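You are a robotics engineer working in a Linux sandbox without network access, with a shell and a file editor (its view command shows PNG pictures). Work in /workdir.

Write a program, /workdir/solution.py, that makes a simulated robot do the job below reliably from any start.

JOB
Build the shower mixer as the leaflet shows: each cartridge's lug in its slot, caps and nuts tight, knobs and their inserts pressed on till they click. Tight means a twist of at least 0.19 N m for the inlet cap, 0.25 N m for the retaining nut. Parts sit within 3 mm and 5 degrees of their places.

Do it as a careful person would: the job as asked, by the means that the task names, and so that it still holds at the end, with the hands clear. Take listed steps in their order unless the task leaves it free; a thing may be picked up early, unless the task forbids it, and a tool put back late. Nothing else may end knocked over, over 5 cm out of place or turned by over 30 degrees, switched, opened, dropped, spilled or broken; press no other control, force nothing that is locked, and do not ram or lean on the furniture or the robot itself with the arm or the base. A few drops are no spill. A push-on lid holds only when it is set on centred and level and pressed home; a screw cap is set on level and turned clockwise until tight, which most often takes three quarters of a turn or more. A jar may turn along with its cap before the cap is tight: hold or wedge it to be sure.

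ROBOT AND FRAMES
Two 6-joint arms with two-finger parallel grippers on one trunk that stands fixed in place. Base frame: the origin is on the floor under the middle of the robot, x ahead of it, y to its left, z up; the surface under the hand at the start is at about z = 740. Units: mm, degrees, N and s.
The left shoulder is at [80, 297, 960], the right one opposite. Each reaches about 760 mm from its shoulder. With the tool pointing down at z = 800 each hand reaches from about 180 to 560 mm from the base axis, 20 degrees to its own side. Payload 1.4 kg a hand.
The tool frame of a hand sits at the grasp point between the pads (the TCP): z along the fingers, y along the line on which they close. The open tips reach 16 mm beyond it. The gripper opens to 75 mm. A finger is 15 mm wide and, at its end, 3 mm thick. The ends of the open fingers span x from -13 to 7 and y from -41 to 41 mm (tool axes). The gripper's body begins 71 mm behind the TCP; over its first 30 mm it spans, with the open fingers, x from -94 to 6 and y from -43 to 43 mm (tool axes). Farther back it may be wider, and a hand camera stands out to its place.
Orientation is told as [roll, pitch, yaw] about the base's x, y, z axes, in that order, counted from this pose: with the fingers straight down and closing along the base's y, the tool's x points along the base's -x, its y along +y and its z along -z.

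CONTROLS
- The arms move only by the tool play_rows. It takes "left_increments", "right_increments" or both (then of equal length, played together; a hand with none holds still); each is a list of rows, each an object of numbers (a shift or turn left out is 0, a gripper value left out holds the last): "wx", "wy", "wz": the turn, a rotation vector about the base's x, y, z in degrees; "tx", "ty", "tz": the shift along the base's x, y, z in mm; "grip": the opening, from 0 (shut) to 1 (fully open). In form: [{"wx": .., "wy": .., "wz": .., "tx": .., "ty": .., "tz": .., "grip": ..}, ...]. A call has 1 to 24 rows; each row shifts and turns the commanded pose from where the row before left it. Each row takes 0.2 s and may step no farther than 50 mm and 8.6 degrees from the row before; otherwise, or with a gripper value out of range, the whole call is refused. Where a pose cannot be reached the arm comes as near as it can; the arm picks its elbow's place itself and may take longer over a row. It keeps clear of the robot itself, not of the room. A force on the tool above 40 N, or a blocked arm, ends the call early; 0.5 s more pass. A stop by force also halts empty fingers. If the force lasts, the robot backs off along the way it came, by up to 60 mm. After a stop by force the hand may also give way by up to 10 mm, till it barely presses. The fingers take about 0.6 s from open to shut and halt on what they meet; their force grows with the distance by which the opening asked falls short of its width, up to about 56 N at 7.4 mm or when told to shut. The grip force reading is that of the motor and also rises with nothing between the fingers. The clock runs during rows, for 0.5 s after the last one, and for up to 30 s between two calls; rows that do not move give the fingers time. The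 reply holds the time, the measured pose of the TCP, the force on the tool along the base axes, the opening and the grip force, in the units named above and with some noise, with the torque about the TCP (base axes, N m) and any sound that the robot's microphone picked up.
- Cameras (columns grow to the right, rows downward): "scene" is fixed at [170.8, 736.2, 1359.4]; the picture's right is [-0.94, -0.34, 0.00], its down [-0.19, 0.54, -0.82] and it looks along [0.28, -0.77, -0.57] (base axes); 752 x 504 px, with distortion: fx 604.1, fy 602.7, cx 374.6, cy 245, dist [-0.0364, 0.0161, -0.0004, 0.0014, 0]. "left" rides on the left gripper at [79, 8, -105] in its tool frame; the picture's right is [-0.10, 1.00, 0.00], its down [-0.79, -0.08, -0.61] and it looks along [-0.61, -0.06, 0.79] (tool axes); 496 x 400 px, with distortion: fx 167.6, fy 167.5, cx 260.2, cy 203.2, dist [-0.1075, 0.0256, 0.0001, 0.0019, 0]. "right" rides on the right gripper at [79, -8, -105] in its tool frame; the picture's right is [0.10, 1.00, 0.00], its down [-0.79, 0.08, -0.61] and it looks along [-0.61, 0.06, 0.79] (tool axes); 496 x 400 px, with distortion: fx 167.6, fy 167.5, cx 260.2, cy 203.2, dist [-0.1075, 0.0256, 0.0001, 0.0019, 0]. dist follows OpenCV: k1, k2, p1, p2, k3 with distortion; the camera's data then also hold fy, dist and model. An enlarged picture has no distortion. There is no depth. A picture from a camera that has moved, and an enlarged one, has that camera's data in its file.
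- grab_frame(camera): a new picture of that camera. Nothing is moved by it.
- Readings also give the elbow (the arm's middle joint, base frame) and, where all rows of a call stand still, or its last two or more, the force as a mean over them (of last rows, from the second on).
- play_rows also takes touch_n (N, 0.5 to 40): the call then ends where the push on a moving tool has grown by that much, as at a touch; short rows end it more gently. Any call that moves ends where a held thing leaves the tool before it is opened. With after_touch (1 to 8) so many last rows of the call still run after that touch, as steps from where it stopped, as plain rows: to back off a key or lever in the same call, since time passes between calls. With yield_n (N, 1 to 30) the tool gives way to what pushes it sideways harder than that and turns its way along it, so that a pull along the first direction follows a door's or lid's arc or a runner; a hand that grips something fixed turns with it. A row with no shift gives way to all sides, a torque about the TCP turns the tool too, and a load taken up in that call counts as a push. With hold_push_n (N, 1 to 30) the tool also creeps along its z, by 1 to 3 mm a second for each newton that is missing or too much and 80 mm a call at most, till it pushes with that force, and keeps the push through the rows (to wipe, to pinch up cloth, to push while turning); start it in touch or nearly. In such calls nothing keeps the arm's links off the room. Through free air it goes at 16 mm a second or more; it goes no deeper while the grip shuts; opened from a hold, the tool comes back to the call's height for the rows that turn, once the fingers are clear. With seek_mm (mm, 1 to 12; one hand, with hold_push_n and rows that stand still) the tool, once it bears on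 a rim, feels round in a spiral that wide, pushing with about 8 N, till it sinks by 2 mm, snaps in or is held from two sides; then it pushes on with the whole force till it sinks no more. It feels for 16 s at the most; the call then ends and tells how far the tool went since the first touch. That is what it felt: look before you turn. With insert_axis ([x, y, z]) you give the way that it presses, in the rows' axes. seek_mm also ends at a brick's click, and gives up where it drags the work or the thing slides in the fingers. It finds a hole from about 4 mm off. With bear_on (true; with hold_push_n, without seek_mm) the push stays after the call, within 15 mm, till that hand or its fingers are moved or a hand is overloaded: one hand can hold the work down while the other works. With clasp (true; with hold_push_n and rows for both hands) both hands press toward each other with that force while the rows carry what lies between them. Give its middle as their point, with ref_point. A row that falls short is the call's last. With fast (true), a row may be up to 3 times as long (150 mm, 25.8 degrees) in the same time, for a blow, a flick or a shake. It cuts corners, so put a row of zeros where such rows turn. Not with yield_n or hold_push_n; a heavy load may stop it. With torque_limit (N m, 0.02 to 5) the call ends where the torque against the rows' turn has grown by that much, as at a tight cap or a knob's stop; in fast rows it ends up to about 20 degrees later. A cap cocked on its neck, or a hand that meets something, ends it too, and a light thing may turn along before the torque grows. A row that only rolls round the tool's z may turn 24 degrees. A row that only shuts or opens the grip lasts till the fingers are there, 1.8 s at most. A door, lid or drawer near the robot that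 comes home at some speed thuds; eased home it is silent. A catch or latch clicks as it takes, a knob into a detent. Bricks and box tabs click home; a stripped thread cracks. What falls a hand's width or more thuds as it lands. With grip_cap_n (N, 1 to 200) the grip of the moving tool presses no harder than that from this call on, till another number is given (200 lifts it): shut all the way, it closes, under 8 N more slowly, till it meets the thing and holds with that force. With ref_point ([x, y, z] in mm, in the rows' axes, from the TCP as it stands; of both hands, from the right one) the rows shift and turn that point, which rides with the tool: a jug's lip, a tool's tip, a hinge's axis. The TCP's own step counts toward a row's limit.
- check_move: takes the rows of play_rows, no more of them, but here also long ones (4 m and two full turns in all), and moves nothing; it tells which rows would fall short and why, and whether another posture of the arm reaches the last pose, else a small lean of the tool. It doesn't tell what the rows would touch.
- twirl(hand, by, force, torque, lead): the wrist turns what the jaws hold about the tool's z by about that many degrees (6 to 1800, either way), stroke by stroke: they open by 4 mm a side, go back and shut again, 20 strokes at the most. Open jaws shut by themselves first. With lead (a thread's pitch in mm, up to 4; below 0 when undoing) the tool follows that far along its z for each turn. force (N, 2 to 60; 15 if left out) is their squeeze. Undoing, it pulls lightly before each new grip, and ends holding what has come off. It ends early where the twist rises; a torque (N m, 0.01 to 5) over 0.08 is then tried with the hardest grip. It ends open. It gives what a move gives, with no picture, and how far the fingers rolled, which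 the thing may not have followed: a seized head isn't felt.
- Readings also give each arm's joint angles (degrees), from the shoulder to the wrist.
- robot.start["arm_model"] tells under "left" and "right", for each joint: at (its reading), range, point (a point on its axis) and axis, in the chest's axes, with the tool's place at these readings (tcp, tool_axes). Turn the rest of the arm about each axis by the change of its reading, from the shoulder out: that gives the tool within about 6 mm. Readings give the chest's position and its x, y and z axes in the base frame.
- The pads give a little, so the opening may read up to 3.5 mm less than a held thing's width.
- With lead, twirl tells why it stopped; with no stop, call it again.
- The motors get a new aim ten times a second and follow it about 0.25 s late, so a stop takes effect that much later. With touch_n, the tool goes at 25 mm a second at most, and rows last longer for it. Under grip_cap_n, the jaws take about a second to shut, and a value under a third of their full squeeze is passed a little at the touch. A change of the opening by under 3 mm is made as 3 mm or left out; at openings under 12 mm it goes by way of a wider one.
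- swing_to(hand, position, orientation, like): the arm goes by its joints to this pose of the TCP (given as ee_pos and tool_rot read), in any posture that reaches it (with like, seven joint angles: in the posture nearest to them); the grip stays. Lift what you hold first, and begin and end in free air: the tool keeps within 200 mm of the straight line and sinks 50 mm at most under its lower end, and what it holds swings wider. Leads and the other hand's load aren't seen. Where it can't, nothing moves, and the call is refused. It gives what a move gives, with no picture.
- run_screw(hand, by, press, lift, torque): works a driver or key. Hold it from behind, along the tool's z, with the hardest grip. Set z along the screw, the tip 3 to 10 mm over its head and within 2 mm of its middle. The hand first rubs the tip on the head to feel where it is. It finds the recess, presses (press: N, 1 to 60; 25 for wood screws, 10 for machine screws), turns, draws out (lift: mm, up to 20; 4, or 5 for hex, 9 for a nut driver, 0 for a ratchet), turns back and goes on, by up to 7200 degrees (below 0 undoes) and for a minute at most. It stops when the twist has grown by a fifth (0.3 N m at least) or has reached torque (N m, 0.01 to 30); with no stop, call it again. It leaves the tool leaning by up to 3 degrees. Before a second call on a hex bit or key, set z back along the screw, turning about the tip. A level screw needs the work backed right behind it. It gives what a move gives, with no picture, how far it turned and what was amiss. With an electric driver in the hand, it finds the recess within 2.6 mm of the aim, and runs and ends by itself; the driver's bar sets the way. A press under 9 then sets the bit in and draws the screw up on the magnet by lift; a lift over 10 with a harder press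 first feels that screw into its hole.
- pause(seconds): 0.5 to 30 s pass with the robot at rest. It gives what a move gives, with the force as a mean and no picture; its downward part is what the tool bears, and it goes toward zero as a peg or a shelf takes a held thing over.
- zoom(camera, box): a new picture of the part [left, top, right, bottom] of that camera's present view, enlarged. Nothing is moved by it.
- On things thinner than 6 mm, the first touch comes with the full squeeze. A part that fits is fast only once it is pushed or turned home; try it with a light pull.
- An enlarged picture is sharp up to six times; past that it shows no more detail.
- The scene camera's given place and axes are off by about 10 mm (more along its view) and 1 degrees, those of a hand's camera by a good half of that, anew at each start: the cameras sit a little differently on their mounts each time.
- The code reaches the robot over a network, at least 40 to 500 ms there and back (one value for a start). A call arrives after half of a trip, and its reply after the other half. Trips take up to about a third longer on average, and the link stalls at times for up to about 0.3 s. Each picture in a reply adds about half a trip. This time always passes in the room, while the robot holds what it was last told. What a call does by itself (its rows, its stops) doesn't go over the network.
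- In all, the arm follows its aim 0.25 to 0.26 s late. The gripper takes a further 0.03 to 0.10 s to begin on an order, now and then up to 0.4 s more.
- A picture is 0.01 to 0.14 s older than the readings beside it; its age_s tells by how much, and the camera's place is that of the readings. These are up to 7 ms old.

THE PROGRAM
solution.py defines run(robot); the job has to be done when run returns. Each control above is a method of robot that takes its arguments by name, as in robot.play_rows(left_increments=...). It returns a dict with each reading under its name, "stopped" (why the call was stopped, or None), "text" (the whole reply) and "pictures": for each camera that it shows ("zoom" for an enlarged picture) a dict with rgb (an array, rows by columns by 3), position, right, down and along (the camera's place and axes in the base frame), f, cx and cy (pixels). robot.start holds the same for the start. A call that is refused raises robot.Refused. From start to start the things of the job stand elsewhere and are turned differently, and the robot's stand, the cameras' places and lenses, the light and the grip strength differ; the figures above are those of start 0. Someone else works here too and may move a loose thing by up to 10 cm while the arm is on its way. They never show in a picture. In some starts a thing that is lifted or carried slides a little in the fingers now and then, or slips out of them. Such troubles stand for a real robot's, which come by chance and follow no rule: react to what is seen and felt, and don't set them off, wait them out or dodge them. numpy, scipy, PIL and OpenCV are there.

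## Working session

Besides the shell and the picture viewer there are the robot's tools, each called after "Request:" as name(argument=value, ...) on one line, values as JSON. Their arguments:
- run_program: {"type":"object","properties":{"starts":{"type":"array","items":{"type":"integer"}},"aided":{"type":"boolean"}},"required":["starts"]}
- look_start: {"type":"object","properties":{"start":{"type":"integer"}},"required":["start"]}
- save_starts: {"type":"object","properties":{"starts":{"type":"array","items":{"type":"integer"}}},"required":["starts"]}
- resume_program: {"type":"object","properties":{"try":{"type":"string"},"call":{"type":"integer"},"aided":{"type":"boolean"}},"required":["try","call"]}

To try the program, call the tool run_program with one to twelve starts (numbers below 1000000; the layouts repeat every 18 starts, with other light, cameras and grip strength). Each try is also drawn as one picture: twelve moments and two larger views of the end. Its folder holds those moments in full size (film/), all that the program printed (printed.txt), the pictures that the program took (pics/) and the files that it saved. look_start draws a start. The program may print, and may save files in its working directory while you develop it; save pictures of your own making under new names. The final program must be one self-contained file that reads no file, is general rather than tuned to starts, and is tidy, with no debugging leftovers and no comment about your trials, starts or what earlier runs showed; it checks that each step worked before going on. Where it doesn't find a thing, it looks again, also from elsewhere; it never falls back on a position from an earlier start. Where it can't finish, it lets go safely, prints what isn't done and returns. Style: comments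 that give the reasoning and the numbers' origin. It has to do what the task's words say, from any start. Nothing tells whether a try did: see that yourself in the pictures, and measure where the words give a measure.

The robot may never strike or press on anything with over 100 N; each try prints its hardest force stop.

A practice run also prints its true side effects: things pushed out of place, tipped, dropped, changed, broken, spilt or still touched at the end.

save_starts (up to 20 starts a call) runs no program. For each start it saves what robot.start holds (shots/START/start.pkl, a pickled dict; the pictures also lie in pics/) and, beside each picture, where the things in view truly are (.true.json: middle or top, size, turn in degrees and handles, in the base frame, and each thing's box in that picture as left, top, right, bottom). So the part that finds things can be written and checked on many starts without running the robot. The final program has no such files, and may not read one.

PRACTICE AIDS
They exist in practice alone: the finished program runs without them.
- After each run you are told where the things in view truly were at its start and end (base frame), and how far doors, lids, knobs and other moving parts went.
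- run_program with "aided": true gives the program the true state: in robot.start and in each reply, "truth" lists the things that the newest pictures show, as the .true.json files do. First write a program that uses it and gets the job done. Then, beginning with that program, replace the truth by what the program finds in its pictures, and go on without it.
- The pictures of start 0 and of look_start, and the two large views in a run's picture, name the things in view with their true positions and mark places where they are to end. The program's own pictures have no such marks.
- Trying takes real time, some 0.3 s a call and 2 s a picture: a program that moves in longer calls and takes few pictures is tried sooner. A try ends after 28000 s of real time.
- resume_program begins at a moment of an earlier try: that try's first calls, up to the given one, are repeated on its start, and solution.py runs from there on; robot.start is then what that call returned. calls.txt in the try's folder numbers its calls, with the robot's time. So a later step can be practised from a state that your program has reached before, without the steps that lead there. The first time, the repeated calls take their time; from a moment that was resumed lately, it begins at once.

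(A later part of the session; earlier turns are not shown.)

```bash
cd /workdir && cat src/06_bench.py; cat tmp/lug3.py; cat dev/lib.py; cat dev/edit.py
```

```text
# ---------------------------------------------------------------------------------------------
# The bench: what stands where, and how the hands get about between it.
# ---------------------------------------------------------------------------------------------

# The left hand's views of its half of the table: TCP, yaw, lean, and the tiles (x, x, y, y) that
# are enlarged, each to about two pixels a millimetre. The last view sees behind the body.
VIEWS = [((-215, 165, 200), -8, 18, [(-280, -130, -25, 170), (-280, -130, 145, 335),
                                     (-160, -25, -25, 170), (-160, -25, 145, 335)]),
         ((-90, 225, 190), -5, 28, [(-60, 60, 130, 335), (30, 160, 130, 335)]),
         ((35, 70, 190), -45, 26, [(45, 115, -35, 150)])]
LEANS = (30, 25, 35, 20, 40, 15, 44, 47)    # beyond 47 degrees the camera is lower than the tips
TRUNK = Shape().box((-200, -450, 0), (160, 450, 852))     # base frame; the arms will not enter it
CRUISE = 95         # what travels stays this high: over the tallest part, wherever that is put


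def grasp_pose(foot, hold, yaw, lean):
    """The tool with its lowest corner `hold` above a part's foot and just short of its axis."""
    axes = tool_axes(yaw, lean)
    short = np.clip(1.7 / np.tan(np.radians(lean)), 3, 7)
    return Pose(foot + hold * EZ - short * rot(yaw * EZ)[:, 0] - axes @ (7, 0, 16), axes)


def room_for(balls, tool, obstacles):
    """The least gap between the hand and the obstacles."""
    return (obstacles.distance(tool(balls[:, :3])) - balls[:, 3]).min()


class Bench:
    def __init__(self, robot):
        self.hands = [Hand(robot, side) for side in ("left", "right")]
        self.loose, self.fitted = [], []
        self.busy = None        # the one hand that is not parked

    def mixer(self):
        return body_shape().add(shape_of(self.fitted))

    def obstacles(self, but=()):
        loose = shape_of(part for part in self.loose if part not in but)
        return furniture_shape().add(self.mixer()).add(loose)

    def cover_for(self, part):
        """What may hide a loose part."""
        return self.mixer().add(shape_of(other for other in self.loose if other is not part))

    # Getting about.

    def use(self, hand):
        """One hand works at a time; the other waits beside the robot."""
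        if self.busy not in (None, hand):
            self.park(self.busy)
        self.busy = hand

    def park(self, hand):
        self.travel(hand, Pose(hand.stand((290, hand.outward * 380, 1010)), tool_axes(0, 20)))
        self.busy = None

    def travel(self, hand, goal):
        """Goes straight up, across at the least height that clears everything, and down."""
        self.use(hand)
        balls, obstacles, start = hand_balls(hand.width), self.obstacles(), hand.tool
        if hand.load:
            points = hand.held(hand.load.kind.shape.edges(-1e4 * EZ + EX, 12)[0])
            balls = np.vstack([balls, np.c_[points, np.zeros(len(points))]])

        def raised(pose, height):
            lowest = (pose(balls[:, :3])[:, 2] - balls[:, 3]).min()
            return hand.within_reach(pose.shifted(max(0, height - lowest) * EZ))

        for height in range(CRUISE, 260, 15):
            goals = [raised(start, height), raised(goal, height)]
            way = hand.route(goals)[len(hand.route(goals[:1])) - 1:]
            way += [a.moved(a.twist_to(b) / 2) for a, b in zip(way, way[1:])]
            if min(room_for(balls, pose, obstacles) for pose in way) > 12:
                break
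        hand.go(*goals, goal)

    def rise(self, hand, by):
        hand.slide(hand.within_reach(hand.tool.shifted(by * EZ)), step=8)

    # Looking.

    def fix(self, hand, points=WHOLE_BODY, cover=None):
        """Corrects the hand's errors by a look at the mixer. Gives the picture."""
        doubt = hand.doubt
        for tries, more_doubt in ((1, 0), (3, 0.05), (5, 0.5)):
            points = points if tries == 1 else WHOLE_BODY
            hand.doubt = hand.doubt + more_doubt * hand.first_doubt()
            picture = hand.look(points)
            fit = hand.sight(picture, self.mixer(), Pose(), points.mean(0), tries=tries, cover=cover)
            log(' fix', hand.side, fit.support, fit.count, fit.twist)  #D
            if fit.support > SURE and fit.count > 100:
                hand.learn(fit)
                return picture
            snap(picture, [(self.mixer(), fit.pose)], 'POOR FIX')  #D
        hand.doubt = doubt
        raise Trouble("the mixer was not seen where it should be")

    def get_ready(self):
        """Finds each camera's place on its hand, and the mixer."""
        for hand in self.hands:
            hand.go(Pose((290, hand.outward * 380, 270), tool_axes(0, 20)))
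        for hand in self.hands:
            self.use(hand)
            for y, yaw in ((120, -8), (190, -25), (60, 5)):
                hand.stand, hand.errors = Pose((0, 0, -740)), np.zeros(24)
                hand.doubt = hand.first_doubt()
                hand.go(Pose((255, hand.outward * y, 265), tool_axes(hand.outward * yaw, 32)))
                if hand.find_camera() > 0.6 and find_body(hand):
                    break
            else:
                raise Trouble("the mixer's body was not found")
            yield hand

    def scan(self, hand, shift=(0, 0, 0)):
        """Pictures of the hand's half of the table."""
        mirror, pictures = np.array([1, hand.outward, 1]), []
        hand.open(FULL_WIDTH)
        for p, yaw, lean, tiles in VIEWS:
            view = Pose((p + np.array(shift)) * mirror, tool_axes(hand.outward * yaw, lean))
            self.travel(hand, hand.within_reach(self.off_the_robot(hand, view)))
            self.fix(hand)
            pictures += [hand.look(corners_of((x0, y0, 15), (x1, y1, 15)) * mirror)
                         for x0, x1, y0, y1 in tiles]
        grid = np.mgrid[-270:100:8, -330:330:8, 0:1].reshape(3, -1).T.astype(float)
        tints = [view.tints_at(grid[on_table(grid) & view.shows(grid)]) for view in pictures[:4]]
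        hand.wood = hand.wood + np.median(np.vstack(tints), axis=0)
        for picture in pictures:
            picture.wood = hand.wood
            stash(picture, hand, 'scan')  #D
        return pictures

    @staticmethod
    def off_the_robot(hand, pose):
        """The pose, pushed out as far as keeps the hand's camera off its own shoulder."""
        gap = np.linalg.norm((pose.p - hand.stand(FOOT[hand.side]))[:2])
        return pose.shifted(-max(0, 265 - gap) * hand.inward(pose.p))

    def missing(self):
        """The kinds of the parts that are neither fitted nor known to be on the table."""
        kinds = [step.kind for step in STEPS]
        for part in self.loose + self.fitted + [hand.load for hand in self.hands if hand.load]:
            kinds.remove(part.kind)
        return kinds

    def take_stock(self, pictures):
        found = identify(pictures, self.missing(), self.loose, self.mixer())
        self.loose += found
        log('found', [(p.kind.name, round(float(p.sure), 2), p.pose.p[:2].round().tolist()) for p in found], 'missing', [k.name for k in self.missing()])  #D

    def look_for(self, kind):
        """Goes over the whole table again, each time from other places, till such a part shows."""
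        for shift in ((0, 0, 0), (30, -45, 25), (-20, 40, -15)):
            for hand in sorted(self.hands, key=lambda hand: hand is not self.busy):
                self.take_stock(self.scan(hand, shift))
                if any(part.kind is kind for part in self.loose):
                    return
        raise Trouble(f"no {kind.name} was found")

    def vantage(self, hand, part, yaw):
        """A pose from which a loose part shows: the way the hand will come, or else steeper."""
        foot, heading = part.pose.p, hand.heading(part.pose.p)
        poses = [grasp_pose(foot - 50 * rot(yaw * EZ)[:, 0], 115, yaw, 30)]
        poses += [grasp_pose(foot, height, heading + turn, 22)
                  for height in (150, 210) for turn in (0, 30, -30)]
        poses = [hand.within_reach(self.off_the_robot(hand, pose)) for pose in poses]
        balls, obstacles = hand_balls(hand.width), self.obstacles()
        return max(poses, key=lambda pose: (
            room_for(balls, pose, obstacles) > 15,
            min(share_shown(hand.view_from(pose), part, self.cover_for(part)), 0.85)))

    def review(self, hand, around):
        """Checks the loose parts near a point and follows up any that someone has moved.

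        Tells whether all are where they were.
        """
        if hand.view_from(hand.tool).shows(np.linspace(-100 * EY, 100 * EY) + 50 * EZ).mean() > 0.6:
            self.fix(hand, cover=shape_of(self.loose, edges=False))
        picture = hand.look(around + corners_of((-110, -115, 10), (90, 115, 30)))
        stash(picture, hand, 'review')  #D
        gone = []
        for part in self.loose:
            cover = self.cover_for(part)
            if in_view(picture, part, cover):
                sure, pose = rate(picture, part, cover, 4)
                if sure > SURE - 0.08:
                    part.pose = pose
                else:
                    log('  gone?', part.kind.name, sure, part.pose.p)  #D
                    gone.append(part)
        stayed = [part for part in self.loose if part not in gone]
        found = identify([picture], [part.kind for part in gone] + self.missing(), stayed, self.mixer())
        for new in found:
            twins = [part for part in gone if part.kind is new.kind]
            log('  seen anew', new.kind.name, new.sure, new.pose.p)  #D
            if twins:
                gone.remove(twins[0])
                twins[0].pose = new.pose
            else:
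                self.loose.append(new)
        return not found

    # Choosing how to stand the hand.

    @staticmethod
    def strain(hand, tool, balls, obstacles):
        """How awkward a pose is: tight, near the end of the reach, or with the wrist twisted."""
        q = hand.angles_for(tool)
        if not hand.reaches(q):
            return np.inf
        room = min(room_for(balls, tool, obstacles),
                   room_for(balls, arm_chain(hand.side, q)[2], TRUNK))
        if room < 1.5:
            return np.inf
        return (6 * np.exp(-room / 4) + 2 * np.exp((ELBOW_STRAIGHT + 24 - q[2]) / 10)
                + (q[4] / 30) ** 2 + (q[5] / 50) ** 2)

    def best_yaw(self, hand, lean, kind, pose, obstacles):
        """The least strain with which the hand holds such a part at a pose, and at what yaw."""
        heading, balls = hand.heading(pose.p), hand_balls(kind.opening)
        if kind is PLATE:
            yaws = [heading + wrap(2 * (yaw_of(pose) - heading)) / 2]
        else:
            yaws = heading + np.array([0, -10, 10, -20, 20, -32, 32, -45, 45, -60, 60, -75, 75])
        if not hand.reaches(hand.angles_for(grasp_pose(pose.p, kind.hold, heading, lean))):
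            return np.inf, heading
        best = (np.inf, heading)
        for yaw in yaws:
            tool = grasp_pose(pose.p, kind.hold, yaw, lean)
            best = min(best, (self.strain(hand, tool, balls, obstacles), yaw))
            if best[0] < 0.7:
                break
        return best

    def plan_move(self, part, goal, but=()):
        """The easiest way for one hand to take a part to a pose. A part stays upright, so the
        hand leans the same at both ends."""
        obstacles = self.obstacles([part, *but])
        best = Move(np.inf, part, None, 0, 0, 0)
        for lean, hand in itertools.product(LEANS, self.hands):
            strain = ((lean - 30) / 10) ** 2
            if strain < best.strain:
                there, last = self.best_yaw(hand, lean, part.kind, goal, obstacles)
                if strain + there < best.strain:
                    here, first = self.best_yaw(hand, lean, part.kind, part.pose, obstacles)
                    if strain + there + here < best.strain:
                        best = Move(strain + there + here, part, hand, lean, first, last)
        return best

    def plan_shift(self, part, goal=None):
        """A move to a free spot in front of the body, from where the goal is within easy reach."""
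        obstacles, kind = self.obstacles([part]), part.kind
        spots = np.mgrid[-240:-70:15, -270:271:15, 0:1].reshape(3, -1).T.astype(float)
        ends = [y * EY for y in (-90, -45, 0, 45, 90)] if kind is PLATE else [np.zeros(3)]
        free = np.min([obstacles.distance(spots + end + 5 * EZ) for end in ends], axis=0)
        free -= 40 if kind is PLATE else kind.radius
        between = np.mean([hand.stand((400, 0, 740)) for hand in self.hands], axis=0)
        merit = np.minimum(free, 35) - np.linalg.norm(spots - between, axis=1) / 10
        merit[(free < 12) | (np.linalg.norm(spots - part.pose.p, axis=1) < 50)] = -np.inf
        best = (np.inf, None, None)
        for _ in range(5):
            spot = spots[merit.argmax()]
            if merit.max() == -np.inf or best[0] < 6:
                break
            merit[np.linalg.norm(spots - spot, axis=1) < 45] = -np.inf
            move = self.plan_move(part, Pose(spot))
            strain = move.strain
            if goal and strain < np.inf:
                strain += self.plan_move(Part(kind, Pose(spot)), goal, [part]).strain
            if strain < best[0]:
                best = (strain, move, spot)
        return best

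    def plan_turning(self, part):
        """The hand, its lean and the yaws that give the longest easy stroke round a part."""
        balls, obstacles, best = hand_balls(part.kind.opening), self.obstacles(), (-np.inf,)
        for lean, hand in itertools.product(LEANS, self.hands):
            yaws = [hand.heading(part.pose.p)] * 2
            for end, step in enumerate((5, -5)):
                for yaw in yaws[end] + step * np.arange(11):
                    tool = grasp_pose(part.pose.p, part.kind.hold, yaw, lean)
                    if self.strain(hand, tool, balls, obstacles) > 6:
                        break
                    yaws[end] = yaw
            merit = yaws[0] - yaws[1] - 1.5 * abs(lean - 30) + (hand is self.busy)
            if yaws[0] > yaws[1] and merit > best[0]:
                best = (merit, hand, lean, *yaws)
        if len(best) == 1:
            raise Trouble(f"no hand has room to turn the {part.kind.name}")
        return best[1:]


Move = namedtuple("Move", "strain part hand lean first last")      # first, last: the tool's yaws


exec(open('/workdir/dev/lib.py').read())
D=[d for d in pickle.load(open('/workdir/tmp/lugs.pkl','rb')) if 'pose' in d]
def lug(picture, kind, pose, r1, h):
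    top=LUG_TOP[kind]
    box = corners_of((13, -2.5, top - h), (r1, 2.5, top))
    tints = picture.tints() - picture.wood
    orange = 2 * np.clip((tints[..., 0] - 0.3) / 0.15, 0, 1) * (tints[..., 1] > 0.25) - 1
    angles, scores = np.arange(-180, 180), []
    for angle in angles:
        outline = cv2.convexHull(np.int32(16 * picture.pixels(pose(upright((0, 0, 0), angle)(box)))))
        mask = cv2.fillConvexPoly(np.zeros(orange.shape, np.uint8), outline, 1, shift=4)
        scores.append(orange[mask > 0].mean())
    scores=np.array(scores)
    w = np.maximum(scores - scores.max() + .3, 0)
    return np.degrees(np.angle(w @ np.exp(1j * np.radians(angles)))), scores.max()
for r1,h in ((15.7,7.3),(16.3,6.5)):
  out=[]
  for d in D:
    picture=pic_of(d); st=STEPS[d['step']]; est,s=lug(picture,st.kind,Pose(*d['pose']),r1,h)
    out.append((abs(wrap(d['lug']-d['view'])), wrap(d['lug']-d['view']), wrap(est-d['lug']), s))
  out.sort()
  print(' | '.join('%d e%.0f s%.0f'%(o[1],o[2],o[3]*10) for o in out[::2]))
import sys, glob, pickle, time
sys.path.insert(0,'/workdir/dev'); from mont import mont
def log(*a): print(*[np.round(np.asarray(x,float), 2).tolist() if isinstance(x, (np.ndarray, float, np.floating)) else x for x in a])
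for _f in sorted(glob.glob('/workdir/src/0*.py')): exec(compile(open(_f).read(), _f, 'exec'))
np.set_printoptions(precision=2, suppress=True, linewidth=200)
def pic_of(d):
    cam=Pose(*d['cam']); fingers=Shape().add(gripper_shape(d['w']), cam.inverse()@Pose(*d['tool']), edges=False)
    p=Picture(d, cam, fingers, d.get('wood',(0,0,0))); p.d=d; return p
def draw(pic, pts=None, k=1.0, gain=1.25, col=(255,255,0), text=None):
    im=cv2.resize(cv2.convertScaleAbs(np.ascontiguousarray(pic.rgb[:,:,::-1]),alpha=gain),None,fx=k,fy=k,interpolation=cv2.INTER_CUBIC)
    if pts is not None and len(pts):
        for u in pic.pixels(pts[pic.shows(pts)]): cv2.circle(im,(int(((u[0]+.5)*k-.5)*16),int(((u[1]+.5)*k-.5)*16)),9,col,-1,cv2.LINE_AA,4)
    im=cv2.rotate(im,cv2.ROTATE_180)
    if text: cv2.putText(im,text,(4,16),0,.5,(0,255,0),1,cv2.LINE_AA)
    return im
def stashed(run, tag=None):
    out = []
    with open('/workdir/runs/%s/stash.pkl' % run, 'rb') as f:
        while True:
            try: d = pickle.load(f)
            except EOFError: return out
            if tag in (None, d['tag']): d['rgb'] = cv2.imdecode(d['rgb'], 1); out.append(d)
def truth_of(start):
    import json; seen = {}
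    for f in glob.glob('/workdir/shots/%d/pics/*.true.json' % (start % 18)):
        d = json.load(open(f)); d = d if isinstance(d, list) else d['things']
        for t in d: seen[(t['name'], tuple(t['centre']))] = t
    return list(seen.values())
def traced(run):
    out = []
    with open('/workdir/runs/%s/trace.pkl' % run, 'rb') as f:
        while True:
            try: out.append(pickle.load(f))
            except EOFError: return out
def moves(run):
    """per call: side, name, true command angles before/after, readings before/after, wrench"""
    cmd, q, out = {}, {}, []
    def reading(r, side): return Pose(r[side + '_ee_pos'], Rotation.from_euler('xyz', r[side + '_tool_rot'], degrees=True).as_matrix() @ TOOL_DOWN)
    for n, names, k, r in traced(run):
        if not cmd:
            for side in ('left', 'right'): cmd[side] = None; q[side] = arm_angles(side, reading(r, side))
        for side in ('left', 'right'):
            rows = k.get(side + '_increments')
            if not rows: continue
            if cmd[side] is None:
                st = pickle.load(open('/workdir/shots/%s/start.pkl' % run.split('start')[1], 'rb')); cmd[side] = reading(st, side)
            c0 = arm_angles(side, cmd[side])
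            for row in rows: cmd[side] = cmd[side].moved(np.array([row.get(a, 0) for a in ROW_KEYS]))
            if r['stopped']: cmd[side] = reading(r, side)
            q1 = arm_angles(side, reading(r, side))
            out.append(dict(n=n, side=side, names=names, c0=c0, c1=arm_angles(side, cmd[side]), q0=q[side], q1=q1, F=np.r_[r[side + '_wrist_force'], r[side + '_torque']], rows=len(rows), r=r)); q[side] = q1
    return out
def sub(p, a, b):
    p = '/workdir/src/' + p if '/' not in p else p
    s = open(p).read(); assert s.count(a) == 1, (p, s.count(a), a); open(p, 'w').write(s.replace(a, b))
def between(p, a, b, new):
    p = '/workdir/src/' + p if '/' not in p else p
    s = open(p).read(); assert s.count(a) == 1, (p, s.count(a), a); i = s.index(a); j = s.index(b, i + 1) if b else len(s); open(p, 'w').write(s[:i] + new + s[j:])
G, V, M, H, S, B, K, J = '01_geometry.py', '02_vision.py', '03_models.py', '04_hand.py', '05_survey.py', '06_bench.py', '07_skills.py', '08_job.py'
```

```bash
cd /workdir && grep -h TEXT runs/054_start*/log.txt | sed 's/TEXT [0-9]*//' | cut -c1-120 | sort | uniq -c | sort -rn | head -20; awk '/=== STEP 17/,0' runs/054_start5/log.txt | grep -v 'steered\|fix\|hold\|\[s' | cut -c1-170 | head -40
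```

```text
     21     heard: snap
      1     stopped in row 8 (left hand): the held thing left the tool; the commanded pose is now the measured one
      1     stopped in row 5 (right hand): the held thing left the tool; the commanded pose is now the measured one
      1     stopped in row 3 (right hand): the held thing left the tool; the commanded pose is now the measured one
      1     right hand out of reach, approached as far as the arm can: row 2 (row 2: the arm would meet the robot's body; short 
      1     left hand out of reach, approached as far as the arm can: row 1 (row 1: the arm can't take that pose from this postu
      1     heard: thud stopped in row 9 (left hand): the held thing left the tool; the commanded pose is now the measured one
      1     heard: thud stopped in row 24 (right hand): the held thing left the tool; the commanded pose is now the measured one
=== STEP 17 blue knob insert call 1352 time 2158.9 cpu 122.33
PICK blue knob insert [-221.51, 86.81, 0.0] right 30 54.73 25.37 1.15
 see blue knob insert 0.61 [-1.38, 0.0, -0.16, 0.19, -0.1, -0.31]
 see blue knob insert 0.6 [0.26, -0.6, -0.3, 0.09, -0.14, -0.01]
 down [-0.28, -0.52, -0.22, -0.25, 0.48, -0.02] [-0.2, -0.8, 0.7]
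 shut 25.0 50.2
 host 0.69 [0.49, 0.07, -0.55, 0.05, 0.1, 0.0] [0.78, -35.53, 116.3]
 hover [-0.62, -0.52, 0.0] 3.86 0.21
 hover [0.95, 0.57, 0.0] 6.44 0.77
 swept [0.65, -0.04, 111.74] [0.05, 1.32, 0.67, -1.3, 0.08, -0.05] T [570, -23, 116.0]/108.0/0
 SET blue knob insert 0 [0.79, -0.26, -2.97] beyond -2.04 [-1.0, -0.2, 2.8] 0.98 T [570, -23, 116.0]/108.0/0
 WIG [0.56, -0.42, -2.51] beyond -1.79 [-1.9, -1.1, 2.9] 1.15 T [570, -23, 116.0]/108.0/0
 push 16 [0.59, -0.2, 114.12] [0.4, -0.2, -1.0] [] 24.7 T [570, -23, 116.0]/108.0/0
 push 22 [0.67, 0.04, 113.28] [0.6, 0.8, 2.4] [] 24.2 T [570, -23, 116.0]/108.0/0
  STOP right stopped in row 9 (right hand): the arm was blocked (hand on something outside); the commanded pose is now the measured one [-1.8, -0.7, 6.3] [0.01, -0.04, -0
 push 28 [0.15, 1.09, 112.06] [-1.8, -0.7, 6.3] [] 24.5 T [570, -23, 116.0]/108.0/0
  STOP right stopped in row 8 (right hand): the arm was blocked (hand on something outside); the commanded pose is now the measured one [-3.3, -1.0, 7.4] [-0.03, -0.01, 0
 push 33 [0.05, 1.49, 111.74] [-3.3, -1.0, 7.4] [] 24.5 T [570, -23, 116.0]/108.0/0
  STOP right stopped in row 8 (right hand): the arm was blocked (hand on something outside); the commanded pose is now the measured one [-2.3, -0.8, 8.5] [-0.03, 0.06, 0.
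 push 37 [-0.14, 1.27, 111.13] [-2.3, -0.8, 8.5] [] 24.5 T [570, -23, 116.0]/108.0/0
 inspect 0.63 [-0.85, 0.25, 1.69] 0.74 T [570, -23, 116.0]/108.0/0
  STOP right stopped in row 10 (right hand): the arm was blocked (hand on something outside); the commanded pose is now the measured one [-2.3, -0.5, 6.0] [-0.03, 0.03, 0
 push 28 [0.98, 0.41, 110.92] [-2.3, -0.5, 6.0] [] 24.2 T [570, -23, 116.0]/108.0/0
  STOP right stopped in row 8 (right hand): the arm was blocked (hand on something outside); the commanded pose is now the measured one [-1.6, -0.6, 6.0] [-0.01, 0.0, -0.
 push 33 [1.0, 0.52, 110.58] [-1.6, -0.6, 6.0] [] 24.5 T [570, -23, 116.0]/108.0/0
  STOP right stopped in row 8 (right hand): the arm was blocked (hand on something outside); the commanded pose is now the measured one [-1.4, 0.1, 6.4] [0.01, 0.06, 0.01
 push 37 [1.22, 0.45, 109.79] [-1.4, 0.1, 6.4] [] 24.7 T [570, -23, 116.0]/108.0/0
 inspect 0.62 [-0.68, 0.18, 1.66] 0.62 T [570, -23, 116.0]/108.0/0
ALL DONE 1418 2266.4
```

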